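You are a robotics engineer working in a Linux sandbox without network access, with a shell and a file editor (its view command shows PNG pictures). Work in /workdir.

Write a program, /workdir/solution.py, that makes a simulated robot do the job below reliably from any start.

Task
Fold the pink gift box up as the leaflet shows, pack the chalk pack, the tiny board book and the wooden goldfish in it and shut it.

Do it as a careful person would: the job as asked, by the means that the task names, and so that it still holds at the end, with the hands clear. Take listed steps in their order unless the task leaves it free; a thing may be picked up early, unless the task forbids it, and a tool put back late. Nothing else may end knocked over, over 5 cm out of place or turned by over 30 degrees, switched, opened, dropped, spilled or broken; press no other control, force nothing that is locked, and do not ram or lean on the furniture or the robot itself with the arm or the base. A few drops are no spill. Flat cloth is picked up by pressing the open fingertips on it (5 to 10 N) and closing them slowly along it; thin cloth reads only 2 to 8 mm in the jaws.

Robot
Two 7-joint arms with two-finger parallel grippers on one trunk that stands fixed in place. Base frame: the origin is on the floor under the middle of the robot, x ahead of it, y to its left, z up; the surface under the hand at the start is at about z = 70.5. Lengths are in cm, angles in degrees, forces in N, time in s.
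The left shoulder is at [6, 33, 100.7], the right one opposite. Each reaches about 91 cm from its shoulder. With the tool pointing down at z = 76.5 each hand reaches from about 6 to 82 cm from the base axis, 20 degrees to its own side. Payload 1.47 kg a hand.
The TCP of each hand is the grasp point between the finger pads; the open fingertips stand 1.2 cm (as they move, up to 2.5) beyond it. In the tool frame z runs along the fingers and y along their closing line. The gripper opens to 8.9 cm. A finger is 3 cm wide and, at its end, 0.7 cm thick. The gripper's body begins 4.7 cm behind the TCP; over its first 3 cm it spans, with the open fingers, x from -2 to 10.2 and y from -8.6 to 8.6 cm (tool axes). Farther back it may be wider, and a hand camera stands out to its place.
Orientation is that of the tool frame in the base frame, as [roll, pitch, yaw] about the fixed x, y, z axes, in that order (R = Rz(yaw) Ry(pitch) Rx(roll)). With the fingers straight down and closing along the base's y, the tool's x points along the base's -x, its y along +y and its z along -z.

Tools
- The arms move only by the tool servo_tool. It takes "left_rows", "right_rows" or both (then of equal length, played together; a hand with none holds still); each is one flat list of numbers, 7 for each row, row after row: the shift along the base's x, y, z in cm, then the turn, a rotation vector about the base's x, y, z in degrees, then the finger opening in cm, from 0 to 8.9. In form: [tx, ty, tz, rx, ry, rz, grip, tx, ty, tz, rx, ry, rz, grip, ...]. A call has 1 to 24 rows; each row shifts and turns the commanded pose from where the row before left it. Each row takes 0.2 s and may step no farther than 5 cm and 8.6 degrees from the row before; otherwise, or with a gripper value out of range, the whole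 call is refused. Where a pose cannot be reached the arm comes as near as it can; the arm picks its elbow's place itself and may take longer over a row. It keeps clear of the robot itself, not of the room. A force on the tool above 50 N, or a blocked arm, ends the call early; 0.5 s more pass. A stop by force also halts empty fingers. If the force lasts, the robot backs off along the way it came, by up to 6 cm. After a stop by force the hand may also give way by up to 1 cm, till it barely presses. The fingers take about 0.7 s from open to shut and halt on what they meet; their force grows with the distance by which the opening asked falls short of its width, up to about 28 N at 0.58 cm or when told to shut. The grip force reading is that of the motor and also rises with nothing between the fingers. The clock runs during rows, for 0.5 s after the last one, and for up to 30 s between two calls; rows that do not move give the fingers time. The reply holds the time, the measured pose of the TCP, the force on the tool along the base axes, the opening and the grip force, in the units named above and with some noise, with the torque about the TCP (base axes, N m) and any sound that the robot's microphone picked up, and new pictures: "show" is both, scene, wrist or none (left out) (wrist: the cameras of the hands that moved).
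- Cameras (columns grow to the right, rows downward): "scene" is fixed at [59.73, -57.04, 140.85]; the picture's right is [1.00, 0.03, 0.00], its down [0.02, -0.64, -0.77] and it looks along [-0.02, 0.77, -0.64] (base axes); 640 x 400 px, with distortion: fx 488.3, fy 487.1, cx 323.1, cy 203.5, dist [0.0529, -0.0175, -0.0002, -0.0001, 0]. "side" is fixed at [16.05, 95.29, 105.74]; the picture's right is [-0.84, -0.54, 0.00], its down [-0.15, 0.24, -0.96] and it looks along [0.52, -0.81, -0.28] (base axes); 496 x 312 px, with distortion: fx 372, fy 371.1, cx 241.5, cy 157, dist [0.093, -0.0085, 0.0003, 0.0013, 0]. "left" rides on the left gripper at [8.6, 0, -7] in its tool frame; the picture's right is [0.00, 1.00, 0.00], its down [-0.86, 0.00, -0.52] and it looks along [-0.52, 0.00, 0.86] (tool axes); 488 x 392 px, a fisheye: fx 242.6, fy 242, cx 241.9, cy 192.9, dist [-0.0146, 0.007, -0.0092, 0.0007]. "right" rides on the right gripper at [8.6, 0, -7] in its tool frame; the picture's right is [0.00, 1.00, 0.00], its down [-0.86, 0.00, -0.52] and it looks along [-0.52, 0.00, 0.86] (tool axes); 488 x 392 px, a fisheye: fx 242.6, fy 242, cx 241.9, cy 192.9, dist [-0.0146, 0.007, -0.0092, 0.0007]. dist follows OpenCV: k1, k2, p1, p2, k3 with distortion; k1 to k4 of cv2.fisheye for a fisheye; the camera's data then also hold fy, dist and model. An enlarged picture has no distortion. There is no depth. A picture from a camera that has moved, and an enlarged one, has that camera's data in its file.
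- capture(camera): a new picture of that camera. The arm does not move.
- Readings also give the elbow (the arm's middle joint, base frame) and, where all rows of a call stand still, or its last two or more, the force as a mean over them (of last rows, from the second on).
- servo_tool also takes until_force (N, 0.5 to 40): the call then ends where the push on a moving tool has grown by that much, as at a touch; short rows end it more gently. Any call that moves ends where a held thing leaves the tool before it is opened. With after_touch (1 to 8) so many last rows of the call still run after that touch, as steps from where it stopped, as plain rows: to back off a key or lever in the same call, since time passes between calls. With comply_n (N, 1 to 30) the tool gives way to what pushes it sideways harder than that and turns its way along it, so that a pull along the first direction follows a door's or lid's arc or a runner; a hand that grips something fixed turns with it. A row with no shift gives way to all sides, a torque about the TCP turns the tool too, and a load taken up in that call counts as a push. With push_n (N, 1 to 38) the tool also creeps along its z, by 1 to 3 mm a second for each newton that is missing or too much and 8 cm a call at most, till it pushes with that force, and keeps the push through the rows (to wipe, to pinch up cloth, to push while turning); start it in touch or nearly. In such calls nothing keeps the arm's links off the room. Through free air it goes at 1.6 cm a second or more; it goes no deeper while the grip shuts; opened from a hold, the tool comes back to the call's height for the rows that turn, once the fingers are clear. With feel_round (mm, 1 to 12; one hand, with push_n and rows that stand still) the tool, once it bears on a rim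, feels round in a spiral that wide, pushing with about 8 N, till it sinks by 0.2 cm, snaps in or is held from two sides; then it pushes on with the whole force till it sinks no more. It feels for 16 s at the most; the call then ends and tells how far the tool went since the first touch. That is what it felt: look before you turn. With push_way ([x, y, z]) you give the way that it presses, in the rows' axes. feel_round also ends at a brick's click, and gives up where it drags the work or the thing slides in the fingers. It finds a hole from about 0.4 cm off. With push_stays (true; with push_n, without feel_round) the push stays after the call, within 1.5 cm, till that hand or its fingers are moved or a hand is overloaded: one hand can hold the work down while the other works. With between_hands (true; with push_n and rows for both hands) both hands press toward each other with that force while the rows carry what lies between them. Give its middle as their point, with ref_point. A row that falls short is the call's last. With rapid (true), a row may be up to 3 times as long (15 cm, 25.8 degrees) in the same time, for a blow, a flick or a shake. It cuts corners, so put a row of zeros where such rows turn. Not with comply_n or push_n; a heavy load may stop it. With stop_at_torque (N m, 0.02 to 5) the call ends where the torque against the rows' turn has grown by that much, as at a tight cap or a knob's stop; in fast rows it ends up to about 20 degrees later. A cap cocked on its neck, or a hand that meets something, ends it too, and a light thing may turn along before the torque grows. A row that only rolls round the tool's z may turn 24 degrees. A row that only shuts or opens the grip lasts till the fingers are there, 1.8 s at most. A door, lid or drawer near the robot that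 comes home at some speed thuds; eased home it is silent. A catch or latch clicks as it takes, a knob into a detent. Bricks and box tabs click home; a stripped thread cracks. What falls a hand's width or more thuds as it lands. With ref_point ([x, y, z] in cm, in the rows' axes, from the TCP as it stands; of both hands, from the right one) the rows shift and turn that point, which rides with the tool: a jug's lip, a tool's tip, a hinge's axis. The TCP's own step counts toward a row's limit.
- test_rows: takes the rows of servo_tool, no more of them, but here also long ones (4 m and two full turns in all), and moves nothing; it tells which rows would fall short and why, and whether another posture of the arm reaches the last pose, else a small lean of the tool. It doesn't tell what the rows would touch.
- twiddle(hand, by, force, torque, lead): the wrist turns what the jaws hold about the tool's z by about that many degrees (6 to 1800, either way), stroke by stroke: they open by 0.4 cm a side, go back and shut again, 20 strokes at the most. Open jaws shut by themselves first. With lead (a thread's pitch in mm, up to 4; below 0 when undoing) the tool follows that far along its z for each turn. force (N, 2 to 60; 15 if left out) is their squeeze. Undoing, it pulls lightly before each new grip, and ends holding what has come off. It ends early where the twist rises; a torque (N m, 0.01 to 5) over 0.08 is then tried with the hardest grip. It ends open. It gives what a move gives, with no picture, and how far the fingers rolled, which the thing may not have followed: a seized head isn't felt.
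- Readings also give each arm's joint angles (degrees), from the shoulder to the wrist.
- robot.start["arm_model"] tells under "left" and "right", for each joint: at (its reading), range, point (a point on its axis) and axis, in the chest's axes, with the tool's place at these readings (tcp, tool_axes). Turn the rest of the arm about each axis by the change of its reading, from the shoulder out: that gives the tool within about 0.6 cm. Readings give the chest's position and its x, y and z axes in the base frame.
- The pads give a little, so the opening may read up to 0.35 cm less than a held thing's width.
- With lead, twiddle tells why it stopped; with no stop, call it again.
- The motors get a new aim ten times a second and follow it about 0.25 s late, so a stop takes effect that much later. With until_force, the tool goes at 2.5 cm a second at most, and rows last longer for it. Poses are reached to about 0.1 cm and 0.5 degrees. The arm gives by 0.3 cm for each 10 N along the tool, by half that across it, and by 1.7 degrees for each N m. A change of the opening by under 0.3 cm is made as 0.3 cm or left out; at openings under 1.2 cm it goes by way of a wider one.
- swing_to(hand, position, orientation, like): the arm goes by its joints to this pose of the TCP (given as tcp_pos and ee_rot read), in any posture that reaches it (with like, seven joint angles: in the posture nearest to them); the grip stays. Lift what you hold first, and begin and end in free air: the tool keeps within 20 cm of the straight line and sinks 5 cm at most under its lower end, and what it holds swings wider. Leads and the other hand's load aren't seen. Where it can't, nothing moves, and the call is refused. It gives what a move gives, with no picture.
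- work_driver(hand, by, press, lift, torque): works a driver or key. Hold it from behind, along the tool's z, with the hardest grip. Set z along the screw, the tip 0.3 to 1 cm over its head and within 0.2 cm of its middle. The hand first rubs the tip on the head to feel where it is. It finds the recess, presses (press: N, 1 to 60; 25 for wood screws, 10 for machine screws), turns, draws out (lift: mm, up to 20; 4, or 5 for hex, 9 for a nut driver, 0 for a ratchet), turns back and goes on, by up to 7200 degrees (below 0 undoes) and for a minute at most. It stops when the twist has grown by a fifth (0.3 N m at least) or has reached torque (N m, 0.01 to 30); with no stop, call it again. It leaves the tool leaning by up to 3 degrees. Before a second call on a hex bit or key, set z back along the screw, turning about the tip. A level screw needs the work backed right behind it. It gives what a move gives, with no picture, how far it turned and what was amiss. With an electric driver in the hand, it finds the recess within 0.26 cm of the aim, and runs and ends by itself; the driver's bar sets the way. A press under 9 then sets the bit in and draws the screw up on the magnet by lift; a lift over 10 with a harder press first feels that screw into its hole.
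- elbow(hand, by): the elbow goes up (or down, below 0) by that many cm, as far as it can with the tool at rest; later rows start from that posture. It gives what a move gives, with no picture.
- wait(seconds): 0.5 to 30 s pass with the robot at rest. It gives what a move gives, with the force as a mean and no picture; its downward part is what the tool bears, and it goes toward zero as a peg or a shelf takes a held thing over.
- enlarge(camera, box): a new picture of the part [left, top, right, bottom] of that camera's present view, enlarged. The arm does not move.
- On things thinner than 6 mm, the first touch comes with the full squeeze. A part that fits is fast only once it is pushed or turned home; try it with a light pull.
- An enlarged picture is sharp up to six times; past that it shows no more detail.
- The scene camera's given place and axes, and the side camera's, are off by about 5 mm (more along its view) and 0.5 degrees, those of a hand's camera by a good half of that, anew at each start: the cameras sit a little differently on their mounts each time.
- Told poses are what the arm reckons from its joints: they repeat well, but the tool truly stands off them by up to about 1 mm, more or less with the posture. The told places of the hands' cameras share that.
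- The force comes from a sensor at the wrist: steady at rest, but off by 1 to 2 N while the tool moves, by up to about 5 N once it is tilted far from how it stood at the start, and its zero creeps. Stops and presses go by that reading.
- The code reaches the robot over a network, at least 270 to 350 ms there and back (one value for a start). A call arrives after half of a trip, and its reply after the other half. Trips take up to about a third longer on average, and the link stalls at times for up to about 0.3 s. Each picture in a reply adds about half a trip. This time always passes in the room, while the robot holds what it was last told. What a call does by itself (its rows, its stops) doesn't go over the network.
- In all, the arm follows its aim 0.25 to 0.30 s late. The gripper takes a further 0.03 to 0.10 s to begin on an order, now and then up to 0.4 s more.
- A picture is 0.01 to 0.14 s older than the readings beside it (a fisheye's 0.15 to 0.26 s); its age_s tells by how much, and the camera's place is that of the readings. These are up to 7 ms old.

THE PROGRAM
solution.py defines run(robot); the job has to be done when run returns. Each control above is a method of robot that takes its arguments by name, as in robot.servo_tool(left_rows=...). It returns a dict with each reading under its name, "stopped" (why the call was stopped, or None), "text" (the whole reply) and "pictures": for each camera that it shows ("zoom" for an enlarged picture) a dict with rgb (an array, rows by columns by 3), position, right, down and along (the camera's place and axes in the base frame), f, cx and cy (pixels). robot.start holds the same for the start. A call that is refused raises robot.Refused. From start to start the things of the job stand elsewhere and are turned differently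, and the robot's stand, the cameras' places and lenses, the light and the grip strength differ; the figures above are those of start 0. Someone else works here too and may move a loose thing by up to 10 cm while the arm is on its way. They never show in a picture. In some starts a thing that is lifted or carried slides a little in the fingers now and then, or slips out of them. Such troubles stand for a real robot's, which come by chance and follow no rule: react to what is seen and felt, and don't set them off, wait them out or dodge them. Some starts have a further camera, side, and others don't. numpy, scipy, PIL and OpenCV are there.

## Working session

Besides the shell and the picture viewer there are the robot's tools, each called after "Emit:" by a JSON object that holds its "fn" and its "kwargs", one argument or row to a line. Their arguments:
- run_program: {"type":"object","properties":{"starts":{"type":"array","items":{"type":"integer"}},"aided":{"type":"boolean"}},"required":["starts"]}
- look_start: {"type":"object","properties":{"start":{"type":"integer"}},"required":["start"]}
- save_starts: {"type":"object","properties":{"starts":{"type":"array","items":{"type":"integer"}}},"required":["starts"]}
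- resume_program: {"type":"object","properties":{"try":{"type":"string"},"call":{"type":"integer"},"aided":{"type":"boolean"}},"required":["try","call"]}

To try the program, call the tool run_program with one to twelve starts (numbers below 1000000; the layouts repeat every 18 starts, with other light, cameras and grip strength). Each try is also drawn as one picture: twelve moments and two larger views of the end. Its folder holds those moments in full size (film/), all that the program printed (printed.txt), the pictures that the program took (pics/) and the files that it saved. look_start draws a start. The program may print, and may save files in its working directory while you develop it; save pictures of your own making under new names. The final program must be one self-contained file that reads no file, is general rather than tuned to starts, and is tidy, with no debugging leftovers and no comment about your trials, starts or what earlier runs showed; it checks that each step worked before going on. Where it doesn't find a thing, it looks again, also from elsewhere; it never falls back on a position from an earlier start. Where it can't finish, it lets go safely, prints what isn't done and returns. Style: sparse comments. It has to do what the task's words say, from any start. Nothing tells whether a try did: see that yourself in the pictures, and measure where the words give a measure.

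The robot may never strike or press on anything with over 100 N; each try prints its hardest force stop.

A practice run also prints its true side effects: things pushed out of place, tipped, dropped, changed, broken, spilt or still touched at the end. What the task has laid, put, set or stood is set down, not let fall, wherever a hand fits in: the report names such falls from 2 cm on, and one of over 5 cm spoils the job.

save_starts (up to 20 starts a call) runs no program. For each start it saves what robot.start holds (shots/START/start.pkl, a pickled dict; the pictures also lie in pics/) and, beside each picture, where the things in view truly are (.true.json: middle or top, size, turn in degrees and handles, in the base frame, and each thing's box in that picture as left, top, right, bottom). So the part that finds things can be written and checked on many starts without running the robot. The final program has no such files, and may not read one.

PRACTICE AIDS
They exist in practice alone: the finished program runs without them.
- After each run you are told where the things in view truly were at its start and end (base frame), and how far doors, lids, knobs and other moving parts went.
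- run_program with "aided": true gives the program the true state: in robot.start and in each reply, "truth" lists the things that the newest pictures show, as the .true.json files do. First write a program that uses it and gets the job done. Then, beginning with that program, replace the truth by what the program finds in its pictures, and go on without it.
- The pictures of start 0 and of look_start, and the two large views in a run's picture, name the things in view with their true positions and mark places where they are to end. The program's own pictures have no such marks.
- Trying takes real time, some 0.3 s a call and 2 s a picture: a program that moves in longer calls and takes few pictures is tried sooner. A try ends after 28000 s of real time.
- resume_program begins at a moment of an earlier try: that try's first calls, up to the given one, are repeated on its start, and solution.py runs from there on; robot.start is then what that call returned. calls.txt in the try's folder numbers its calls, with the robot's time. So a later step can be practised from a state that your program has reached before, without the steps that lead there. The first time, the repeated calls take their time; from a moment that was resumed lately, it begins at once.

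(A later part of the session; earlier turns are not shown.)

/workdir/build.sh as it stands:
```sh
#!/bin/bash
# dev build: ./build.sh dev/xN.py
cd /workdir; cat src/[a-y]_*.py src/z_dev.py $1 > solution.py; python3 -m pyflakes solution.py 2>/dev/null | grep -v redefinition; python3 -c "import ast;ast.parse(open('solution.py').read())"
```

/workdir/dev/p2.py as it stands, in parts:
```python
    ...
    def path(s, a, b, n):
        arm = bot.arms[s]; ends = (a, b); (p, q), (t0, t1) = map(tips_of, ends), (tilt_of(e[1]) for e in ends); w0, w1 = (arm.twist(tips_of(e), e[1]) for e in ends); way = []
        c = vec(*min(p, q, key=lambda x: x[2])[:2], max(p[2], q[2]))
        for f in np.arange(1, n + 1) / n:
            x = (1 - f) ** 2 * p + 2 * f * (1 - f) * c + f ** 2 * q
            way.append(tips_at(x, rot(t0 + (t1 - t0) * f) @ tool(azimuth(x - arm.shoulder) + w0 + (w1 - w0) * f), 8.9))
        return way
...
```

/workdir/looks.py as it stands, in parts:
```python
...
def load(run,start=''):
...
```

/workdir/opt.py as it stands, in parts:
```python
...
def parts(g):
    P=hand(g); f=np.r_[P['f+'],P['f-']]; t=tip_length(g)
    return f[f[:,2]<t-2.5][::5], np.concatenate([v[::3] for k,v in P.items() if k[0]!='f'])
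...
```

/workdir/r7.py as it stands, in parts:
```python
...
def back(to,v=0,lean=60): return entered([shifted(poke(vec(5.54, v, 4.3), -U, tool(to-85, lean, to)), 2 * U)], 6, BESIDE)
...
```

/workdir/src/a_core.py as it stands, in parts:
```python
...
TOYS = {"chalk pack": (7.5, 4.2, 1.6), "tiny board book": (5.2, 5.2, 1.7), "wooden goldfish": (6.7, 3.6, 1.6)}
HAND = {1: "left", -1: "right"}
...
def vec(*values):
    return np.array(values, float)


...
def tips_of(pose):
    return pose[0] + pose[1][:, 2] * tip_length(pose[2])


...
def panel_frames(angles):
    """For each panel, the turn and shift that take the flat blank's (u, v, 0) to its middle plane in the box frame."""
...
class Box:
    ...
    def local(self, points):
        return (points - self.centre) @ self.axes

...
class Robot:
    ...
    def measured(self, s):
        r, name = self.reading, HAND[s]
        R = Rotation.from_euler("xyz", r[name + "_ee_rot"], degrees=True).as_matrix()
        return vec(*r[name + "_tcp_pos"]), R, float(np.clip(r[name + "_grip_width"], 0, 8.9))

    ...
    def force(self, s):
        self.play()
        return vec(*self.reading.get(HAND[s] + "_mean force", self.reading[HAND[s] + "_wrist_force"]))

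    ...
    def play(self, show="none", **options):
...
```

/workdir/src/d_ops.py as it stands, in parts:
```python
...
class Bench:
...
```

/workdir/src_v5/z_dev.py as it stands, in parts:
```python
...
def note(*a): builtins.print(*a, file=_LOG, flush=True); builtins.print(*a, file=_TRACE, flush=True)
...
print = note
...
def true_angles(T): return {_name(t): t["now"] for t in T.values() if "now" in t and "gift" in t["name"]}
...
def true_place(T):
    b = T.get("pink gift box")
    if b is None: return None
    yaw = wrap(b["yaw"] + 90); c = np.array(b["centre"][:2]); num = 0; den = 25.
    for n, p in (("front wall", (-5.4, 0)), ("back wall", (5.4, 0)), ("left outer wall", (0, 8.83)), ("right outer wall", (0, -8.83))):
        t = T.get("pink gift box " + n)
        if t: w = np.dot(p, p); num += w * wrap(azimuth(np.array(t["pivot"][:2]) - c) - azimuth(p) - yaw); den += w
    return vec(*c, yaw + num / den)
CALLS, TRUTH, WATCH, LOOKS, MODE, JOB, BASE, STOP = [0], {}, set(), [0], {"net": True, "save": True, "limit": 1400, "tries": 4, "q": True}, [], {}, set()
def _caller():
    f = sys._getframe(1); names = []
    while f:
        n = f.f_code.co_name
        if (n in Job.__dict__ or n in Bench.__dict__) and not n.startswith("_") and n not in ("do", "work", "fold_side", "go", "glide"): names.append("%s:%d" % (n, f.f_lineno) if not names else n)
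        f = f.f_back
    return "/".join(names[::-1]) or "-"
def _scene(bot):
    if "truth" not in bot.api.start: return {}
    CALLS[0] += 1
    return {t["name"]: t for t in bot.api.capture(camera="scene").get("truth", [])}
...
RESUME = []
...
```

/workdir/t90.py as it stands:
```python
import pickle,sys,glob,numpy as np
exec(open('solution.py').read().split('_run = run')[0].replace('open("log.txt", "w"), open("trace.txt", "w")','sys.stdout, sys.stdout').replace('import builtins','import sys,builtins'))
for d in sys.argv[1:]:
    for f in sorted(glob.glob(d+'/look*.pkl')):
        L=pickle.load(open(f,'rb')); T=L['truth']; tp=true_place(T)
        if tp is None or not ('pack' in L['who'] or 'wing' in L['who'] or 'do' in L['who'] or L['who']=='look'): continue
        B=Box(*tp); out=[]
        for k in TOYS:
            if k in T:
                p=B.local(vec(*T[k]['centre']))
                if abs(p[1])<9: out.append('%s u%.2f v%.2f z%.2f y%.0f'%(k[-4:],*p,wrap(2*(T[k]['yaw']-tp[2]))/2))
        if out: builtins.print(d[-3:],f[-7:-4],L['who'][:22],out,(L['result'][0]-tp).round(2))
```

```bash
cd /workdir && sed -i "s/if tp is None or not (.*): continue/if tp is None: continue/" t90.py && python3 t90.py runs/074_start127 runs/074_start142 runs/074_start134 runs/074_start149 runs/073_start112 runs/073_start111 | grep book | cut -c1-170; python3 - <<'E'
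import json
for t in json.load(open('/workdir/shots/16/pics/000_scene.true.json'))['things']:
    if 'book' in t['name'] or 'chalk' in t['name'] or 'fish' in t['name'] or t['name']=='pink gift box': print(t)
E
```

```text
127 038 look_inside:1626 ['pack u1.00 v4.70 z1.10 y0', 'book u0.70 v-2.70 z1.10 y0'] [ 0.2  -0.27  0.18]
127 039 pack/stow:1566 ['pack u1.00 v4.70 z1.10 y0', 'book u0.60 v-4.60 z1.10 y0'] [ 0.18 -0.27  0.23]
127 040 look_inside:1626 ['pack u1.00 v4.70 z1.10 y0', 'book u0.60 v-4.60 z1.10 y0', 'fish u1.20 v0.30 z1.10 y6'] [ 0.2  -0.26  0.22]
127 041 look:1073 ['pack u1.00 v4.70 z1.10 y0', 'book u0.60 v-4.60 z1.10 y0', 'fish u1.20 v0.30 z1.10 y6'] [ 0.16 -0.09 -0.64]
127 042 fold_wing/clamp/now_ho ['pack u0.94 v4.61 z1.10 y1', 'book u0.67 v-4.69 z1.10 y1', 'fish u1.20 v0.22 z1.10 y7'] [ 0.07 -0.17  0.04]
127 043 look:1073 ['pack u0.98 v4.60 z1.10 y1', 'book u0.62 v-4.70 z1.10 y0', 'fish u1.10 v0.21 z1.10 y6'] [ 0.1  -0.1  -0.61]
127 044 fold_wing/bring/clamp/ ['pack u0.94 v4.61 z1.10 y1', 'book u0.67 v-4.69 z1.20 y1', 'fish u1.10 v0.32 z1.10 y6'] [ 0.17 -0.12 -0.68]
127 045 fold_wing/bring/look:1 ['pack u0.93 v4.73 z1.10 y1', 'book u0.59 v-4.59 z1.20 y1', 'fish u1.14 v0.27 z1.10 y7'] [ 0.24 -0.09 -0.26]
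127 046 look:1073 ['pack u0.86 v4.63 z1.10 y1', 'book u0.56 v-4.60 z1.10 y0', 'fish u1.04 v0.28 z1.10 y6'] [ 0.   -0.07 -0.88]
127 047 bend_flap/steady/clamp ['pack u0.90 v4.63 z1.10 y1', 'book u0.61 v-4.59 z1.20 y1', 'fish u1.14 v0.28 z1.10 y6'] [ 0.15 -0.18 -1.31]
127 048 look:1073 ['pack u0.87 v4.74 z1.10 y1', 'book u0.56 v-4.58 z1.10 y0', 'fish u1.03 v0.30 z1.10 y6'] [ 0.16 -0.17 -1.  ]
127 049 shut/bring/look:1073 ['pack u0.87 v4.73 z1.10 y1', 'book u0.53 v-4.58 z1.20 y0', 'fish u1.06 v0.30 z1.10 y6'] [ 0.19 -0.21 -0.72]
127 050 shut/tuck/back_up/look ['pack u0.80 v4.74 z1.10 y1', 'book u0.59 v-4.57 z1.10 y1', 'fish u1.06 v0.31 z1.10 y7'] [ 0.05 -0.08  0.17]
127 051 shut/tuck/back_up/now_ ['pack u0.83 v4.64 z1.10 y1', 'book u0.60 v-4.67 z1.10 y1', 'fish u1.06 v0.31 z1.10 y7'] [ 0.18 -0.25 -0.61]
127 052 shut/look:1073 ['pack u0.92 v4.66 z1.10 y1', 'book u0.66 v-4.96 z1.10 y0', 'fish u1.18 v0.23 z1.10 y6'] [-0.13 -0.13 -1.14]
127 053 look:1073 ['pack u0.92 v4.66 z1.10 y1', 'book u0.66 v-4.96 z1.10 y0', 'fish u1.18 v0.23 z1.10 y6'] [-0.13 -0.11 -1.12]
127 054 shut/tuck/back_up/look ['pack u0.92 v4.66 z1.10 y1', 'book u0.67 v-4.96 z1.10 y0', 'fish u1.18 v0.23 z1.10 y6'] [-0.14 -0.11 -0.08]
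127 055 shut/tuck/back_up/now_ ['pack u1.03 v4.59 z1.10 y1', 'book u0.70 v-5.06 z1.10 y0', 'fish u1.29 v0.15 z1.10 y6'] [-0.08 -0.18 -0.83]
127 056 shut/look:1073 ['pack u1.15 v4.55 z1.10 y1', 'book u0.95 v-5.22 z1.10 y1', 'fish u1.41 v0.11 z1.10 y6'] [-0.09 -0.22 -0.14]
127 057 look:1073 ['pack u1.13 v4.65 z1.10 y1', 'book u0.92 v-5.12 z1.10 y1', 'fish u1.41 v0.10 z1.10 y6'] [-0.11 -0.17 -0.07]
127 058 look:1073 ['pack u1.23 v4.67 z1.10 y1', 'book u1.04 v-5.20 z1.10 y1', 'fish u1.51 v0.13 z1.10 y6'] [-0.05 -0.21 -0.26]
127 059 look:1073 ['pack u1.13 v4.65 z1.10 y0', 'book u0.92 v-5.12 z1.10 y1', 'fish u1.41 v0.11 z1.10 y6'] [-0.09 -0.17 -0.4 ]
142 032 look_inside:1626 ['pack u1.13 v4.80 z1.10 y-0', 'book u0.62 v-2.58 z1.10 y-0'] [ 0.15 -0.09 -0.35]
142 033 pack/stow:1566 ['pack u1.14 v4.80 z1.10 y-0', 'book u0.70 v-4.51 z1.10 y-0'] [ 0.14 -0.1  -0.28]
142 034 look_inside:1626 ['pack u1.13 v4.80 z1.10 y-0', 'book u0.71 v-4.50 z1.10 y-0', 'fish u0.75 v0.42 z1.10 y5'] [ 0.15 -0.07 -0.35]
142 035 look:1073 ['pack u1.12 v4.81 z1.10 y-0', 'book u0.72 v-4.50 z1.10 y-0', 'fish u0.75 v0.42 z1.10 y5'] [ 0.07 -0.03 -0.4 ]
142 036 fold_wing/bring/clamp/ ['pack u1.09 v4.92 z1.10 y-1', 'book u0.67 v-4.49 z1.20 y0', 'fish u0.75 v0.43 z1.10 y5'] [0.04 0.03 0.06]
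142 037 fold_wing/bring/look:1 ['pack u1.02 v4.90 z1.10 y-0', 'book u0.68 v-4.50 z1.20 y1', 'fish u0.70 v0.40 z1.10 y6'] [ 0.06  0.04 -0.14]
142 038 look:1073 ['pack u1.12 v4.89 z1.10 y-0', 'book u0.68 v-4.50 z1.10 y-0', 'fish u0.70 v0.40 z1.10 y6'] [ 0.08 -0.01 -0.29]
142 039 fold_wing/clamp/now_ho ['pack u0.97 v4.91 z1.10 y0', 'book u0.62 v-4.50 z1.20 y0', 'fish u0.60 v0.40 z1.10 y6'] [ 0.08 -0.03 -0.36]
142 040 look:1073 ['pack u1.00 v4.80 z1.10 y0', 'book u0.60 v-4.60 z1.10 y0', 'fish u0.60 v0.30 z1.10 y6'] [ 0.01 -0.1  -0.43]
142 041 bend_flap/steady/clamp ['pack u1.10 v4.80 z1.10 y-1', 'book u0.70 v-4.60 z1.20 y0', 'fish u0.70 v0.40 z1.10 y5'] [ 0.08 -0.12 -1.02]
142 042 look:1073 ['pack u1.00 v4.82 z1.10 y0', 'book u0.59 v-4.59 z1.10 y0', 'fish u0.59 v0.31 z1.10 y6'] [ 0.02 -0.17 -0.48]
142 043 shut/bring/clamp/now_h ['pack u1.08 v4.83 z1.10 y-1', 'book u0.72 v-4.58 z1.20 y0', 'fish u0.69 v0.42 z1.10 y5'] [ 0.   -0.    0.52]
142 044 shut/bring/look:1073 ['pack u1.06 v4.85 z1.10 y-0', 'book u0.69 v-4.46 z1.10 y1', 'fish u0.62 v0.45 z1.10 y6'] [-0.02 -0.04  0.11]
142 045 shut/tuck/back_up/look ['pack u1.07 v4.85 z1.10 y-0', 'book u0.71 v-4.55 z1.10 y1', 'fish u0.62 v0.45 z1.10 y6'] [ 0.05 -0.07 -0.25]
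142 046 shut/tuck/back_up/now_ ['pack u1.03 v4.86 z1.10 y0', 'book u0.72 v-4.45 z1.10 y1', 'fish u0.61 v0.45 z1.10 y6'] [ 0.15 -0.08  0.14]
142 047 shut/look:1073 ['pack u1.27 v4.94 z1.10 y1', 'book u1.20 v-4.96 z1.10 y4', 'fish u0.95 v0.33 z1.10 y8'] [-0.14 -0.07 -0.2 ]
142 048 look:1073 ['pack u1.26 v4.94 z1.10 y1', 'book u1.22 v-4.95 z1.10 y4', 'fish u0.95 v0.34 z1.10 y8'] [-0.14 -0.07  0.09]
142 049 look:1073 ['pack u1.28 v4.85 z1.10 y1', 'book u1.24 v-5.05 z1.10 y4', 'fish u0.97 v0.24 z1.10 y8'] [-0.08 -0.13 -0.16]
142 050 look:1073 ['pack u1.26 v4.85 z1.10 y0', 'book u1.27 v-5.04 z1.10 y4', 'fish u0.97 v0.24 z1.10 y8'] [-0.08 -0.13  0.15]
142 051 look:1073 ['pack u1.24 v4.95 z1.10 y0', 'book u1.36 v-5.02 z1.10 y4', 'fish u0.97 v0.24 z1.10 y8'] [-0.05 -0.11  0.08]
134 035 look_inside:1626 ['pack u0.90 v4.80 z1.10 y-1', 'book u0.90 v-2.50 z1.10 y-1'] [-0.07 -0.07 -0.26]
134 036 pack/stow:1566 ['pack u0.86 v4.81 z1.10 y-1', 'book u0.94 v-4.59 z1.10 y0'] [-0.06 -0.08  0.39]
134 037 look_inside:1626 ['pack u0.90 v4.80 z1.10 y-1', 'book u0.90 v-4.70 z1.10 y0', 'fish u0.70 v0.40 z1.10 y4'] [-0.07 -0.05 -0.33]
134 038 look:1073 ['pack u0.88 v4.80 z1.10 y-1', 'book u0.92 v-4.70 z1.10 y0', 'fish u0.70 v0.40 z1.10 y4'] [-0.04 -0.08 -0.32]
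134 039 fold_wing/clamp/now_ho ['pack u0.97 v4.81 z1.10 y-1', 'book u0.93 v-4.69 z1.10 y0', 'fish u0.70 v0.40 z1.10 y4'] [ 0.01  0.03 -0.11]
134 040 look:1073 ['pack u0.98 v4.80 z1.10 y-1', 'book u0.92 v-4.70 z1.10 y0', 'fish u0.70 v0.40 z1.10 y4'] [ 0.03 -0.02 -0.55]
134 041 fold_wing/bring/clamp/ ['pack u0.94 v4.91 z1.10 y-1', 'book u0.95 v-4.59 z1.20 y1', 'fish u0.70 v0.41 z1.10 y5'] [ 0.11 -0.1  -0.94]
134 042 fold_wing/bring/look:1 ['pack u0.94 v4.83 z1.10 y-0', 'book u0.89 v-4.63 z1.20 y1', 'fish u0.65 v0.43 z1.10 y5'] [ 0.05 -0.1  -0.39]
134 043 look:1073 ['pack u0.86 v4.83 z1.10 y-1', 'book u0.86 v-4.73 z1.10 y0', 'fish u0.64 v0.33 z1.10 y4'] [-0.04 -0.16 -0.27]
134 044 bend_flap/steady/clamp ['pack u0.95 v4.82 z1.10 y-1', 'book u0.88 v-4.63 z1.20 y0', 'fish u0.64 v0.33 z1.10 y4'] [ 0.01 -0.29 -0.85]
134 045 look:1073 ['pack u0.90 v4.83 z1.10 y-1', 'book u0.93 v-4.62 z1.10 y1', 'fish u0.65 v0.44 z1.10 y5'] [ 0.   -0.23 -0.79]
134 046 shut/bring/look:1073 ['pack u0.92 v4.82 z1.10 y-1', 'book u0.97 v-4.64 z1.20 y1', 'fish u0.70 v0.35 z1.10 y5'] [-0.01 -0.22 -0.71]
134 047 shut/tuck/back_up/look ['pack u0.91 v4.82 z1.10 y-1', 'book u0.88 v-4.62 z1.10 y1', 'fish u0.60 v0.37 z1.10 y5'] [-0.04 -0.06  0.05]
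134 048 shut/tuck/back_up/now_ ['pack u0.91 v4.82 z1.10 y-1', 'book u0.88 v-4.62 z1.10 y1', 'fish u0.60 v0.37 z1.10 y5'] [-0.    0.04  1.3 ]
134 049 shut/look:1073 ['pack u1.28 v5.25 z1.10 y-3', 'book u0.96 v-4.60 z1.10 y-1', 'fish u0.88 v0.60 z1.10 y3'] [-0.17 -0.02  0.21]
134 050 look:1073 ['pack u1.28 v5.25 z1.10 y-3', 'book u0.96 v-4.60 z1.10 y-1', 'fish u0.88 v0.60 z1.10 y3'] [-0.15 -0.05  0.12]
134 051 shut/tuck/back_up/look ['pack u1.31 v5.24 z1.10 y-3', 'book u0.93 v-4.60 z1.10 y-1', 'fish u0.88 v0.59 z1.10 y3'] [-0.23 -0.18 -0.4 ]
134 052 shut/tuck/back_up/now_ ['pack u1.31 v5.24 z1.10 y-3', 'book u0.93 v-4.60 z1.10 y-1', 'fish u0.79 v0.62 z1.10 y3'] [-0.18 -0.02 -0.08]
134 053 look:1073 ['pack u1.31 v5.24 z1.10 y-3', 'book u1.03 v-4.63 z1.10 y-1', 'fish u0.88 v0.59 z1.10 y3'] [-0.22 -0.18 -0.46]
134 054 shut/tuck/back_up/look ['pack u1.31 v5.24 z1.10 y-3', 'book u1.03 v-4.63 z1.10 y-1', 'fish u0.88 v0.59 z1.10 y3'] [-0.22 -0.18 -0.4 ]
134 055 shut/tuck/back_up/now_ ['pack u1.36 v5.22 z1.10 y-3', 'book u1.09 v-4.52 z1.10 y-1', 'fish u0.90 v0.69 z1.10 y3'] [-0.16  0.01  0.19]
134 056 look:1073 ['pack u1.41 v5.21 z1.10 y-3', 'book u1.03 v-4.63 z1.10 y-1', 'fish u0.88 v0.59 z1.10 y3'] [-0.21 -0.16 -0.54]
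134 057 shut/tuck/back_up/look ['pack u1.41 v5.21 z1.10 y-3', 'book u1.03 v-4.63 z1.10 y-1', 'fish u0.88 v0.59 z1.10 y3'] [-0.18 -0.16 -0.55]
134 058 shut/tuck/back_up/now_ ['pack u1.36 v5.22 z1.10 y-4', 'book u1.09 v-4.52 z1.10 y-1', 'fish u0.90 v0.69 z1.10 y3'] [-0.16  0.04  0.03]
134 059 look:1073 ['pack u1.34 v5.23 z1.10 y-3', 'book u0.99 v-4.59 z1.10 y-0', 'fish u0.80 v0.72 z1.10 y4'] [-0.22 -0.18 -0.02]
149 036 look_inside:1626 ['pack u0.60 v4.77 z1.10 y-0', 'book u0.16 v-2.59 z1.10 y90'] [ 0.09 -0.12  0.2 ]
149 037 pack/stow:1566 ['pack u0.59 v4.77 z1.10 y0', 'book u0.12 v-4.65 z1.10 y-90'] [ 0.09 -0.13  0.26]
149 038 look_inside:1626 ['pack u0.60 v4.77 z1.10 y-0', 'book u0.11 v-4.65 z1.10 y90'] [ 0.12 -0.11  0.26]
149 039 pack/stow:1566 ['pack u0.59 v4.77 z1.10 y0', 'book u0.12 v-4.65 z1.10 y-90'] [ 0.04 -0.1  -0.21]
149 040 look_inside:1626 ['pack u0.60 v4.77 z1.10 y-0', 'book u0.11 v-4.65 z1.10 y90', 'fish u0.78 v0.53 z1.10 y-5'] [ 0.02 -0.12 -0.43]
149 041 look:1073 ['pack u0.59 v4.77 z1.10 y-0', 'book u0.12 v-4.65 z1.10 y90', 'fish u0.78 v0.53 z1.10 y-5'] [-0.05 -0.08  0.05]
149 042 fold_wing/bring/clamp/ ['pack u0.53 v4.81 z1.10 y1', 'book u0.09 v-4.65 z1.20 y-89', 'fish u0.69 v0.56 z1.10 y-5'] [-0.    0.04  0.14]
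149 043 fold_wing/bring/look:1 ['pack u0.37 v4.77 z1.10 y1', 'book u0.01 v-4.63 z1.20 y-90', 'fish u0.64 v0.57 z1.10 y-5'] [0.01 0.07 0.02]
149 044 look:1073 ['pack u0.38 v4.87 z1.10 y0', 'book u-0.00 v-4.63 z1.10 y-90', 'fish u0.54 v0.56 z1.10 y-5'] [-0.03  0.02 -0.36]
149 045 fold_wing/bring/clamp/ ['pack u0.36 v4.87 z1.10 y1', 'book u0.01 v-4.63 z1.20 y-90', 'fish u0.54 v0.56 z1.10 y-5'] [ 0.04 -0.11 -0.5 ]
149 046 fold_wing/bring/look:1 ['pack u0.38 v4.94 z1.20 y1', 'book u0.00 v-4.61 z1.20 y-89', 'fish u0.56 v0.69 z1.10 y-5'] [-0.13  0.   -0.64]
149 047 look:1073 ['pack u0.47 v4.91 z1.10 y1', 'book u0.00 v-4.61 z1.10 y-89', 'fish u0.64 v0.58 z1.10 y-5'] [-0.06 -0.08  0.2 ]
149 048 bend_flap/steady/bring ['pack u0.50 v4.91 z1.10 y0', 'book u0.07 v-4.63 z1.20 y-90', 'fish u0.66 v0.67 z1.10 y-6'] [-0.07 -0.15 -1.55]
149 049 bend_flap/steady/bring ['pack u0.44 v4.88 z1.10 y0', 'book u-0.01 v-4.64 z1.20 y-90', 'fish u0.59 v0.63 z1.10 y-6'] [ 0.02 -0.35 -1.08]
149 050 bend_flap/steady/clamp ['pack u0.38 v4.89 z1.10 y0', 'book u-0.05 v-4.63 z1.20 y-90', 'fish u0.58 v0.64 z1.10 y-6'] [-0.05  0.06  1.61]
149 051 look:1073 ['pack u0.37 v4.89 z1.10 y0', 'book u-0.04 v-4.63 z1.20 y-90', 'fish u0.58 v0.64 z1.10 y-6'] [-0.01  0.16  1.27]
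149 052 shut/bring/look:1073 ['pack u0.40 v4.94 z1.10 y1', 'book u0.62 v-4.30 z1.20 y-87', 'fish u0.84 v0.88 z1.10 y-4'] [ 0.05 -0.07 -0.6 ]
149 053 shut/tuck/back_up/look ['pack u0.51 v5.00 z1.10 y1', 'book u0.60 v-4.30 z1.10 y-87', 'fish u0.92 v0.94 z1.10 y-4'] [ 0.04 -0.12 -1.25]
149 054 shut/tuck/back_up/now_ ['pack u0.41 v5.01 z1.10 y1', 'book u0.62 v-4.21 z1.10 y-87', 'fish u0.84 v1.04 z1.10 y-3'] [ 0.08 -0.23 -0.54]
149 055 shut/look:1073 ['pack u0.45 v5.00 z1.10 y2', 'book u0.72 v-4.70 z1.10 y-86', 'fish u0.99 v0.68 z1.10 y-3'] [-0.29  0.01 -0.8 ]
149 056 look:1073 ['pack u0.45 v5.00 z1.10 y2', 'book u0.72 v-4.70 z1.10 y-86', 'fish u0.99 v0.68 z1.10 y-3'] [-0.31  0.   -0.95]
149 057 shut/tuck/back_up/look ['pack u0.42 v5.00 z1.10 y2', 'book u0.74 v-4.69 z1.10 y-86', 'fish u0.99 v0.68 z1.10 y-3'] [-0.1   0.    0.23]
149 058 shut/tuck/back_up/now_ ['pack u0.51 v4.92 z1.10 y2', 'book u0.72 v-4.70 z1.10 y-86', 'fish u1.00 v0.68 z1.10 y-3'] [-0.25 -0.04 -1.17]
149 059 shut/look:1073 ['pack u0.64 v4.98 z1.10 y2', 'book u0.86 v-4.90 z1.10 y-86', 'fish u1.19 v0.61 z1.10 y-3'] [-0.26 -0.14 -0.36]
149 060 look:1073 ['pack u0.62 v4.99 z1.10 y2', 'book u0.88 v-4.90 z1.10 y-86', 'fish u1.19 v0.61 z1.10 y-3'] [-0.16 -0.11 -0.48]
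112 035 look_inside:1618 ['pack u0.86 v5.44 z1.10 y-1', 'book u0.56 v-2.37 z1.10 y-89'] [0.2  0.02 0.74]
112 036 pack/stow:1560 ['pack u0.86 v5.44 z1.10 y-1', 'book u0.63 v-4.59 z1.10 y-90'] [0.16 0.02 0.39]
112 037 look_inside:1618 ['pack u0.86 v5.44 z1.10 y-1', 'book u0.81 v-4.81 z1.10 y-86', 'fish u0.65 v0.44 z1.10 y-4'] [0.2  0.04 0.77]
112 038 look:1071 ['pack u0.86 v5.44 z1.10 y-1', 'book u0.81 v-4.81 z1.10 y-86', 'fish u0.65 v0.44 z1.10 y-4'] [ 0.03  0.14 -0.4 ]
112 039 fold_wing/bring/clamp/ ['pack u0.93 v5.44 z1.10 y-1', 'book u0.73 v-4.89 z1.20 y-87', 'fish u0.65 v0.44 z1.10 y-4'] [-0.    0.12 -0.34]
112 040 fold_wing/bring/look:1 ['pack u0.97 v5.43 z1.10 y-1', 'book u0.80 v-4.81 z1.20 y-86', 'fish u0.65 v0.43 z1.10 y-4'] [ 0.03  0.08 -0.15]
112 041 look:1071 ['pack u0.96 v5.43 z1.10 y-1', 'book u0.81 v-4.81 z1.10 y-86', 'fish u0.65 v0.44 z1.10 y-4'] [ 0.09  0.13 -0.63]
112 042 fold_wing/clamp/now_ho ['pack u0.89 v5.34 z1.10 y-0', 'book u0.86 v-4.90 z1.20 y-86', 'fish u0.64 v0.44 z1.10 y-3'] [ 0.13  0.01 -0.61]
112 043 look:1071 ['pack u0.90 v5.44 z1.10 y-0', 'book u0.77 v-4.79 z1.10 y-86', 'fish u0.65 v0.54 z1.10 y-3'] [ 0.02  0.12 -0.34]
112 044 bend_flap/steady/clamp ['pack u0.90 v5.44 z1.10 y-0', 'book u0.77 v-4.79 z1.20 y-86', 'fish u0.64 v0.44 z1.10 y-3'] [-0.01 -0.09 -1.25]
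112 045 look:1071 ['pack u0.89 v5.34 z1.10 y-0', 'book u0.76 v-4.89 z1.20 y-86', 'fish u0.64 v0.44 z1.10 y-3'] [ 0.13 -0.11 -1.14]
112 046 shut/bring/clamp/now_h ['pack u0.97 v5.45 z1.10 y-1', 'book u0.88 v-4.77 z1.20 y-86', 'fish u0.73 v0.45 z1.10 y-3'] [0.08 0.24 0.24]
112 047 shut/bring/look:1071 ['pack u1.00 v5.52 z1.10 y-0', 'book u1.08 v-4.68 z1.20 y-85', 'fish u0.80 v0.57 z1.10 y-3'] [ 0.12  0.25 -0.09]
112 048 shut/tuck/back_up/look ['pack u1.01 v5.42 z1.10 y-0', 'book u1.08 v-4.68 z1.10 y-85', 'fish u0.80 v0.58 z1.10 y-3'] [ 0.06  0.09 -0.38]
112 049 shut/tuck/back_up/now_ ['pack u1.02 v5.42 z1.10 y-0', 'book u1.08 v-4.68 z1.10 y-85', 'fish u0.80 v0.57 z1.10 y-3'] [ 0.13 -0.06 -0.96]
112 050 shut/look:1071 ['pack u1.21 v5.41 z1.10 y0', 'book u1.34 v-4.92 z1.10 y-85', 'fish u1.03 v0.44 z1.10 y-2'] [-0.08 -0.02 -0.47]
112 051 look:1071 ['pack u1.07 v5.49 z1.10 y0', 'book u1.34 v-4.82 z1.10 y-85', 'fish u1.03 v0.45 z1.10 y-2'] [-0.1   0.02 -0.21]
112 052 look:1071 ['pack u1.17 v5.42 z1.10 y-1', 'book u1.38 v-4.91 z1.10 y-85', 'fish u1.05 v0.35 z1.10 y-3'] [-0.03 -0.02 -0.35]
112 053 look:1071 ['pack u1.15 v5.43 z1.10 y-0', 'book u1.47 v-4.79 z1.10 y-85', 'fish u1.12 v0.48 z1.10 y-2'] [-0.05  0.05  0.02]
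111 034 look_inside:1618 ['pack u0.71 v4.65 z1.10 y1', 'book u0.95 v-2.43 z1.10 y-0'] [ 0.07 -0.02  0.65]
111 035 pack/stow:1560 ['pack u0.70 v4.65 z1.10 y1', 'book u1.00 v-4.27 z1.10 y2'] [ 0.05 -0.03  0.67]
111 036 look_inside:1618 ['pack u0.71 v4.65 z1.10 y1', 'book u0.99 v-4.27 z1.10 y2', 'fish u0.70 v0.47 z1.10 y6'] [ 0.06 -0.01  0.57]
111 037 look:1071 ['pack u0.75 v4.64 z1.10 y0', 'book u0.96 v-4.28 z1.10 y1', 'fish u0.71 v0.47 z1.10 y5'] [-0.05  0.03 -0.01]
111 038 fold_wing/bring/clamp/ ['pack u0.74 v4.65 z1.10 y1', 'book u1.07 v-4.30 z1.20 y2', 'fish u0.71 v0.47 z1.10 y6'] [0.02 0.09 0.5 ]
111 039 fold_wing/bring/look:1 ['pack u0.75 v4.71 z1.10 y1', 'book u1.05 v-4.29 z1.20 y2', 'fish u0.79 v0.51 z1.10 y6'] [0.08 0.1  0.31]
111 040 look:1071 ['pack u0.76 v4.71 z1.10 y0', 'book u1.04 v-4.29 z1.10 y1', 'fish u0.80 v0.51 z1.10 y5'] [0.06 0.08 0.01]
111 041 fold_wing/bring/clamp/ ['pack u0.75 v4.71 z1.10 y1', 'book u1.05 v-4.29 z1.20 y2', 'fish u0.79 v0.51 z1.10 y6'] [ 0.08 -0.   -0.28]
111 042 fold_wing/bring/look:1 ['pack u0.84 v4.73 z1.10 y1', 'book u1.02 v-4.22 z1.20 y2', 'fish u0.74 v0.55 z1.10 y6'] [-0.06  0.08 -0.63]
111 043 look:1071 ['pack u0.74 v4.75 z1.10 y1', 'book u0.99 v-4.32 z1.10 y2', 'fish u0.72 v0.46 z1.10 y6'] [-0.03  0.02  0.31]
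111 044 bend_flap/steady/clamp ['pack u0.65 v4.77 z1.10 y0', 'book u1.01 v-4.22 z1.20 y1', 'fish u0.74 v0.55 z1.10 y5'] [-0.09 -0.06 -1.34]
111 045 look:1071 ['pack u0.73 v4.75 z1.10 y1', 'book u1.01 v-4.31 z1.10 y2', 'fish u0.71 v0.46 z1.10 y6'] [-0.   -0.12 -0.62]
111 046 shut/bring/look:1071 ['pack u0.33 v4.40 z1.10 y2', 'book u1.01 v-4.35 z1.10 y1', 'fish u0.57 v0.42 z1.10 y5'] [-0.   -0.23 -0.73]
111 047 shut/tuck/back_up/look ['pack u0.33 v4.40 z1.10 y2', 'book u0.96 v-4.26 z1.10 y1', 'fish u0.57 v0.42 z1.10 y5'] [ 0.2   0.01 -0.52]
111 048 shut/tuck/back_up/now_ ['pack u0.35 v4.31 z1.10 y2', 'book u0.96 v-4.39 z1.10 y1', 'fish u0.52 v0.29 z1.10 y5'] [ 0.06 -0.12 -0.35]
111 049 shut/look:1071 ['pack u0.48 v4.19 z1.10 y2', 'book u1.12 v-4.77 z1.10 y2', 'fish u0.76 v0.09 z1.10 y6'] [-0.21  0.05 -0.19]
111 050 look:1071 ['pack u0.46 v4.19 z1.10 y2', 'book u1.14 v-4.77 z1.10 y2', 'fish u0.76 v0.09 z1.10 y6'] [-0.08  0.    0.02]
{'name': 'pink gift box', 'centre': [46.2, 30.3, 70.6], 'size': [17.6, 10.8, 0.3], 'yaw': -80.0, 'tilt': 0, 'foot_top_z': [70.5, 70.8], 'box': [282, 193, 323, 221]}
{'name': 'chalk pack', 'centre': [47.8, -29.0, 71.9], 'size': [7.5, 4.2, 1.6], 'yaw': 82.0, 'tilt': 0, 'foot_top_z': [71.1, 72.7], 'box': [367, 277, 385, 296]}
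{'name': 'tiny board book', 'centre': [53.0, -18.6, 71.9], 'size': [5.2, 5.2, 1.7], 'yaw': 99.0, 'tilt': 0, 'foot_top_z': [71.1, 72.8], 'box': [363, 257, 382, 272]}
{'name': 'wooden goldfish', 'centre': [56.7, -29.9, 71.9], 'size': [6.7, 3.6, 1.6], 'yaw': 95.0, 'tilt': 0, 'foot_top_z': [71.1, 72.7], 'box': [390, 273, 406, 288]}
```

```bash
cd /workdir && for n in 142 127 134; do echo == $n; sed -n '/^# shut the lid 0/,$p' runs/074_start$n/trace.txt | grep "tuck:\|press_lid:\|back_up:\|leave" | cut -c1-150 | head -24; done; ls runs/074_start142/pics | tail -12; ls runs/074_start142/film
```

```text
== 142
     342 t1013 shut/bring/clamp/holds/let_go/leave:990 R11 [ -6.81 -19.15  11.68] F[1 0 1] w4.00 q[80,10,-15,137,-78,40,132]   
     352 t1040 shut/tuck/back_up/let_go/leave:990 L11 [-6.42 19.03 12.  ] F[ 0 -1  0] w3.96 q[-142,29,114,159,104,6,-149]   
   elbow 353 shut/tuck/back_up/let_go/leave:990 left 7 [-142   29  114  159  104    6 -149] [-169   16  140  161  102   20 -140] 1.6s
     353 t1042 shut/tuck/back_up/let_go/leave:990 L0 [-6.41 19.01 12.04] F[-1 -1  0] w4.00 R0 [ -5.21 -13.16  27.13] F[0 0 1] w8.87   
     362 t1068 shut/tuck/leave:990 L24 [ 3.92  1.22 16.54] F[-2  0  4] w7.07 q[-5,3,4,128,23,57,63] R0 [6.75 0.01 4.32] F[0 0 0] w0.00   
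     363 t1073 shut/tuck/leave:990 L24 [-0.89  0.94 10.13] F[-9  0  6] w5.12 q[0,0,8,142,4,42,82] R0 [ 7.24 -0.13  4.44] F[ 7 -1  0] w0.00   
     364 t1080 shut/tuck/leave:990 L24 [-2.43  1.04  7.1 ] F[-1 -1  0] w7.04 q[2,-4,8,160,8,12,79] R0 [6.77 0.04 4.37] F[ 1 -1  1] w0.00   
     365 t1085 shut/tuck/leave:990 L22 [-4.06  0.97 26.03] F[ 0 -1  0] w7.36 q[0,-23,7,137,3,66,82] R0 [6.77 0.03 4.37] F[1 0 0] w0.00   
     369 t1092 shut/press_lid/let_go/leave:990 R10 [  9.77 -19.05  12.08] F[1 0 0] w0.00 q[33,36,-16,105,75,76,-43]   
     371 t1097 shut/press_lid:1467 L12 [-3.66  0.06 10.06] F[ 0 -1  0] w0.00 q[0,-9,11,152,3,37,84]   
     372 t1100 shut/press_lid:1467 L15 [-3.54  0.03  7.78] F[ 0 -1  2] w0.00 q[-1,-5,11,153,2,32,85] {'until_force': 9} STOP 
     373 t1103 shut/press_lid:1468 L10 [-3.53  0.04  7.71] F[-3 -1  9] w0.00 q[-1,-5,11,153,2,32,85] {'push_n': 10}  
     374 t1106 shut/press_lid/leave:990 L10 [-3.68  0.02 25.51] F[-1 -1  0] w0.00 q[0,-25,9,138,4,67,83]   
     379 t1119 shut/press_lid:1467 L12 [-3.63  0.03 10.07] F[ 0 -1  0] w0.00 q[-2,-9,12,152,3,37,84]   
     380 t1122 shut/press_lid:1467 L15 [-3.52  0.04  7.76] F[-1 -1  3] w0.00 q[-2,-5,12,153,2,32,85] {'until_force': 11} STOP 
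     381 t1125 shut/press_lid:1468 L10 [-3.48  0.06  7.66] F[-3 -2 11] w0.00 q[-2,-5,12,153,2,31,85] {'push_n': 12}  
     382 t1128 shut/press_lid/leave:990 L10 [-3.66  0.07 25.48] F[-1 -1  0] w0.00 q[-2,-25,10,138,5,66,82]   
     388 t1140 shut/press_lid:1467 L12 [-3.69 -0.   10.08] F[ 0 -1  0] w0.00 q[-3,-9,13,152,4,37,83]   
     389 t1144 shut/press_lid:1467 L15 [-3.53 -0.    7.77] F[ 0 -1  3] w0.00 q[-3,-5,13,153,2,32,84] {'until_force': 13} STOP 
     390 t1146 shut/press_lid:1468 L10 [-3.54  0.    7.64] F[-3 -1 13] w0.00 q[-3,-5,13,153,2,32,84] {'push_n': 14}  
     391 t1149 shut/press_lid/leave:990 L10 [-3.7   0.02 25.26] F[ 0 -1  0] w0.00 q[-2,-25,11,138,5,67,82]   
     397 t1162 shut/press_lid:1467 L12 [-3.58 -0.02 10.06] F[ 0 -1  0] w0.00 q[-4,-9,14,152,4,37,83]   
     398 t1166 shut/press_lid:1467 L15 [-3.41  0.02  7.75] F[-1 -1  3] w0.00 q[-4,-5,14,153,2,32,84] {'until_force': 15} STOP 
     399 t1169 shut/press_lid:1468 L10 [-3.39  0.02  7.62] F[-4 -1 15] w0.00 q[-4,-5,14,153,2,32,84] {'push_n': 16}  
== 127
     390 t1096 shut/tuck/back_up/let_go/leave:990 R11 [ -6.77 -19.03  11.62] F[ 1 -1  1] w3.96 q[81,12,-17,134,-69,44,131]   
     397 t1116 shut/tuck/leave:990 L24 [ 4.03  1.15 16.54] F[-1 -1  4] w7.08 q[6,11,1,118,24,56,70] R0 [6.68 0.14 4.28] F[ 0 -1  1] w0.00   
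     398 t1122 shut/tuck/leave:990 L24 [-0.11  0.99 11.24] F[-1  0  4] w5.00 q[12,10,1,127,8,47,86] R0 [6.68 0.15 4.28] F[ 0 -1  1] w0.00   
     399 t1129 shut/tuck/leave:990 L24 [-1.75  0.96  7.49] F[1 0 4] w6.08 q[16,4,-1,150,-4,10,98] R0 [6.68 0.15 4.28] F[ 0 -1  1] w0.00   
     400 t1135 shut/tuck/leave:990 L24 [-4.11  1.01 19.97] F[ 0 -1  0] w7.36 q[15,-8,1,134,0,55,94] R0 [6.68 0.15 4.29] F[ 0 -1  1] w0.00   
     401 t1136 shut/tuck/leave:990 L2 [-4.1   1.   25.91] F[-1 -1  0] w7.36 q[14,-12,1,127,0,65,94] R0 [6.67 0.16 4.28] F[ 0 -1  1] w0.00   
     407 t1148 shut/tuck/back_up/let_go/leave:990 R10 [ 10.42 -18.89  11.99] F[ 0 -1  1] w0.00 q[25,42,-16,93,69,83,-42]   
     415 t1171 shut/tuck/leave:990 L24 [-1.5   0.96  9.88] F[-1  0  1] w6.36 q[16,6,-2,136,6,41,87] R0 [6.84 0.06 4.35] F[ 1 -1  1] w0.00   
     416 t1176 shut/tuck/leave:990 L24 [-2.74  1.01  7.15] F[ 0 -1  3] w7.08 q[18,3,-2,151,-2,17,95] R0 [6.82 0.07 4.35] F[0 0 1] w0.00   
     417 t1181 shut/tuck/leave:990 L20 [-4.12  1.06 26.  ] F[ 0 -1  0] w7.40 q[16,-15,-1,130,0,65,93] R0 [6.82 0.07 4.34] F[0 0 1] w0.00   
     421 t1189 shut/press_lid/let_go/leave:990 R10 [  9.91 -19.01  12.09] F[0 0 1] w0.00 q[26,39,-15,99,69,81,-43]   
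     423 t1193 shut/press_lid:1467 L12 [-3.61 -0.03 10.08] F[ 0 -1  0] w0.00 q[17,-2,0,144,1,38,94]   
     424 t1196 shut/press_lid:1467 L15 [-3.63  0.04  7.78] F[ 0 -1  2] w0.00 q[17,2,0,145,1,33,94] {'until_force': 11} STOP 
     425 t1199 shut/press_lid:1468 L10 [-3.53  0.04  7.64] F[-4 -1 11] w0.00 q[17,2,0,145,1,33,94] {'push_n': 12}  
     426 t1202 shut/press_lid/leave:990 L10 [-3.65  0.02 25.44] F[ 0 -1  0] w0.00 q[16,-16,1,131,1,65,94]   
     431 t1216 shut/press_lid:1467 L12 [-3.65  0.03 10.11] F[-1 -1  0] w0.00 q[14,-2,3,145,0,38,94]   
     432 t1219 shut/press_lid:1467 L15 [-3.5  -0.02  7.77] F[ 0 -1  2] w0.00 q[14,2,3,145,0,33,95] {'until_force': 13} STOP 
     433 t1222 shut/press_lid:1468 L10 [-3.5  -0.03  7.64] F[-4 -1 13] w0.00 q[14,2,3,146,0,33,95] {'push_n': 14}  
     434 t1225 shut/press_lid/leave:990 L10 [-3.7  -0.01 25.33] F[-1 -1  0] w0.00 q[13,-17,4,131,1,65,94]   
     440 t1238 shut/press_lid:1467 L12 [-3.58  0.09 10.06] F[-1 -1  0] w0.00 q[11,-2,6,145,0,38,94]   
     441 t1242 shut/press_lid:1467 L15 [-3.48  0.01  7.77] F[1 0 2] w0.00 q[11,1,6,146,0,33,95] {'until_force': 15} STOP 
     442 t1244 shut/press_lid:1468 L10 [-3.49  0.03  7.62] F[-4  0 15] w0.00 q[11,1,6,146,0,33,95] {'push_n': 16}  
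     443 t1247 shut/press_lid/leave:990 L10 [-3.69  0.02 25.13] F[ 0 -1  0] w0.00 q[11,-17,6,132,2,65,93]   
== 134
     377 t1118 shut/tuck/back_up/let_go/leave:990 R11 [ -6.58 -18.96  11.7 ] F[0 1 0] w3.98 q[71,12,-29,135,-114,18,140]   
     384 t1139 shut/tuck/leave:990 L0 [ 6.9  -0.3   4.27] F[-3  2  0] w0.00 R24 [ 4.42 -1.16 17.15] F[-1  0  1] w7.06 q[55,48,-22,65,40,64,100]   
     385 t1145 shut/tuck/leave:990 L0 [ 7.25 -0.04  4.36] F[4 4 0] w0.00 R24 [-0.75 -0.93 10.89] F[-9 -2  7] w5.11 q[65,54,-29,62,30,71,111]   
     386 t1151 shut/tuck/leave:990 L0 [ 6.95 -0.25  4.31] F[0 2 0] w0.00 R24 [-2.26 -1.01  7.2 ] F[-3  0  2] w6.55 q[81,48,-35,89,25,42,116]   
     387 t1156 shut/tuck/leave:990 L0 [ 6.89 -0.28  4.25] F[-2  2  0] w0.00 R24 [-4.1  -1.08 26.07] F[0 1 0] w7.41 q[70,42,-32,60,21,84,118]   
     393 t1167 shut/tuck/back_up/let_go/leave:990 L10 [ 9.83 19.04 11.9 ] F[-2  2  0] w0.00 q[-22,51,-10,75,40,107,-57]   
   ! 401 shut/tuck/leave:990 ['right hand out of reach, approached as far as the arm can: row 4 (row 4: the arm is stretched; short by 0.7 cm and 3.0 
     401 t1187 shut/tuck/leave:990 L0 [ 6.96 -0.2   4.33] F[-2  2  0] w0.00 R24 [-1.03 -2.19 26.68] F[0 1 0] w8.00 q[49,61,-27,22,39,107,119]   
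     403 t1192 retreat/back_off/let_go/leave:990 L10 [ 8.87 18.87 12.03] F[-2  1  0] w0.00 q[-21,47,-12,81,41,105,-58]   
   ! 417 shut/tuck/leave:990 ['right hand out of reach, approached as far as the arm can: row 4 (row 4: the arm is stretched; short by 0.5 cm and 2.0 
     417 t1223 shut/tuck/leave:990 L0 [ 6.91 -0.17  4.36] F[-2  2  0] w0.00 R24 [-1.04 -2.14 26.62] F[0 1 0] w7.96 q[43,58,3,26,14,104,123]   
     419 t1228 retreat/back_off/let_go/leave:990 L10 [ 8.84 18.88 12.02] F[-3  2  0] w0.00 q[-21,47,-12,83,41,105,-58]   
   ! 431 shut/tuck/leave:990 ['right hand out of reach, approached as far as the arm can: row 4 (row 4: the arm is stretched; short by 0.5 cm and 2.0 
     431 t1256 shut/tuck/leave:990 L0 [ 7.   -0.22  4.34] F[-3  2  0] w0.00 R24 [-0.97 -2.12 26.62] F[0 1 0] w7.96 q[44,55,2,32,15,101,123]   
     433 t1261 retreat/back_off/let_go/leave:990 L10 [ 8.93 18.84 12.01] F[-2  1  0] w0.00 q[-20,46,-13,83,41,105,-59]   
429_left.json
429_left.png
429_right.json
429_right.png
430_scene.json
430_scene.png
438_left.json
438_left.png
438_right.json
438_right.png
439_scene.json
439_scene.png
00_0s.png
01_91s.png
02_177s.png
03_359s.png
04_519s.png
05_636s.png
06_792s.png
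07_877s.png
08_976s.png
09_1053s.png
10_1114s.png
11_1178s.png
```

```bash
cd /workdir && cat dev/x23.py; ls runs/074_start127/state* | tail -6; grep -n "^ *38[3-6]\b" runs/074_start127/calls.txt | cut -c1-160; python3 - <<'E'
import json
j=json.load(open('/workdir/runs/074_start127/pics/405_scene.json')) if __import__('os').path.exists('/workdir/runs/074_start127/pics/405_scene.json') else None
print(j and {k:v for k,v in j.items() if k!='things'})
E
ls runs/074_start127/pics | tail -30 | tr '\n' ' '
```

```text
_go=Bench.go
def piecewise(n):
    def go(self, s, way, **o):
        if len(way) > n and not o.get("until_force"):
            for i in range(0,len(way),n):
                _go(self, s, way[i:i+n], **(o if i+n>=len(way) else {k:v for k,v in o.items() if k!="rest"})); self.bot.play()
            return
        r=_go(self, s, way, **o); self.bot.play(); return r
    Bench.go=go
_run2=run
def run(robot):
    if robot.start["t"]>900:
        RESUME.extend(["067_start0", 347, "shut the lid"]); WATCH.update(["tuck","press_lid"]); MODE["q"]=False; piecewise(5)
    else:
        RESUME.extend(["067_start16", 101, "fold the left ears"]); WATCH.update(["fold_ears"]); STOP.add("square the lid"); piecewise(2)
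        _sc=_scene
        def both(bot):
            CALLS[0]+=1; return {t["name"]: t for t in bot.api.capture(camera="side").get("truth", [])}|_sc(bot)
        globals()["_scene"]=both
    _run2(robot)
runs/074_start127/state0352.pkl
runs/074_start127/state0369.pkl
runs/074_start127/state0385.pkl
runs/074_start127/state0406.pkl
runs/074_start127/state0430.pkl
runs/074_start127/state0438.pkl
383:383 1081.8 s servo_tool
384:384 1083.0 s servo_tool
385:385 1083.6 s capture
386:386 1086.2 s servo_tool
{'position': [102.97, -51.72, 152.54], 'right': [0.7926, 0.6097, 0.0], 'down': [0.4355, -0.5661, -0.6999], 'along': [-0.4268, 0.5548, -0.7142], 'f': 486.4, 'cx': 323.1, 'cy': 203.5, 'fy': 485.3, 'dist': [0.0529, -0.0175, -0.0002, -0.0001, 0], 'model': 'radial', 'age_s': 0.11}
447_scene.json 447_scene.png 449_left.json 449_left.png 449_right.json 449_right.png 450_scene.json 450_scene.png 455_left.json 455_left.png 456_scene.json 456_scene.png 465_left.json 465_left.png 465_right.json 465_right.png 466_scene.json 466_scene.png 473_left.json 473_left.png 473_right.json 473_right.png 474_scene.json 474_scene.png 482_left.json 482_left.png 482_right.json 482_right.png 483_scene.json 483_scene.png 
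```

```bash
cd /workdir && cat > dev/x30.py <<'E'
MODE["net"]=False; MODE["limit"]=1500; MODE["q"]=False; MODE["tries"]=1
_go=Bench.go
def state(self, tag):
    T=_scene(self.bot); A=true_angles(T); tp=true_place(T); B=self.box; parts=[]
    for s in HAND:
        p=self.bot.measured(s); F=self.bot.force(s)@B.axes
        parts.append("%s F%s"%(B.local(tips_of(p)).round(2),F.round(1)))
    s=self.shutter; p,R,g=self.bot.measured(s); out=""
    if tp is not None and "lid" in A and "flap" in A:
        TB=Box(*tp); fr=panel_frames({"back":A.get("back",90),"lid":A["lid"],"flap":A["flap"]})
        pads=sorted([TB.local(tips_of((p,R,g))+k*R[:,1]*g/2) for k in (1,-1)],key=lambda x:x[0])
        f=(pads[0]-fr["flap"][1])@fr["flap"][0]; l=(pads[1]-fr["lid"][1])@fr["lid"][0]
        tip=fr["flap"][1]+fr["flap"][0]@vec(26.75,0,0)
        out="front(on %.2f off %.2f) back(on %.2f off %.2f) tip(%.2f %.2f)"%(f[0]-21.55,-f[2]-.14,21.55-l[0],-l[2]-.14,tip[0],tip[2])
    toys=[ "%.2f"%Box(*tp).local(vec(*T[k]["centre"]))[1] for k in TOYS if k in T and tp is not None]
    note(tag, "L%.0f F%.0f B%.0f W%.0f/%.0f"%tuple(A.get(k,-1) for k in ("lid","flap","back","left wing","right wing")), out, "w%.2f"%g, *parts, "d",None if tp is None else np.r_[B.local(vec(*tp[:2],0))[:2],tp[2]-B.place[2]].round(1),*toys)
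def piecewise(n):
    def go(self, s, way, **o):
        if not _caller().startswith("shut/tuck:") or o.get("until_force"): return _go(self,s,way,**o)
        for i in range(0,len(way),n):
            _go(self, s, way[i:i+n], **(o if i+n>=len(way) else {k:v for k,v in o.items() if k!="rest"})); self.bot.play(); state(self,"%d/%d"%(min(len(way),i+n),len(way)))
    Bench.go=go
_run2=run
def run(robot):
    RESUME.extend(["074_start127", 385, "shut the lid"]); piecewise(2)
    _run2(robot)
E
./build.sh dev/x30.py
```

```text
(no output)
```

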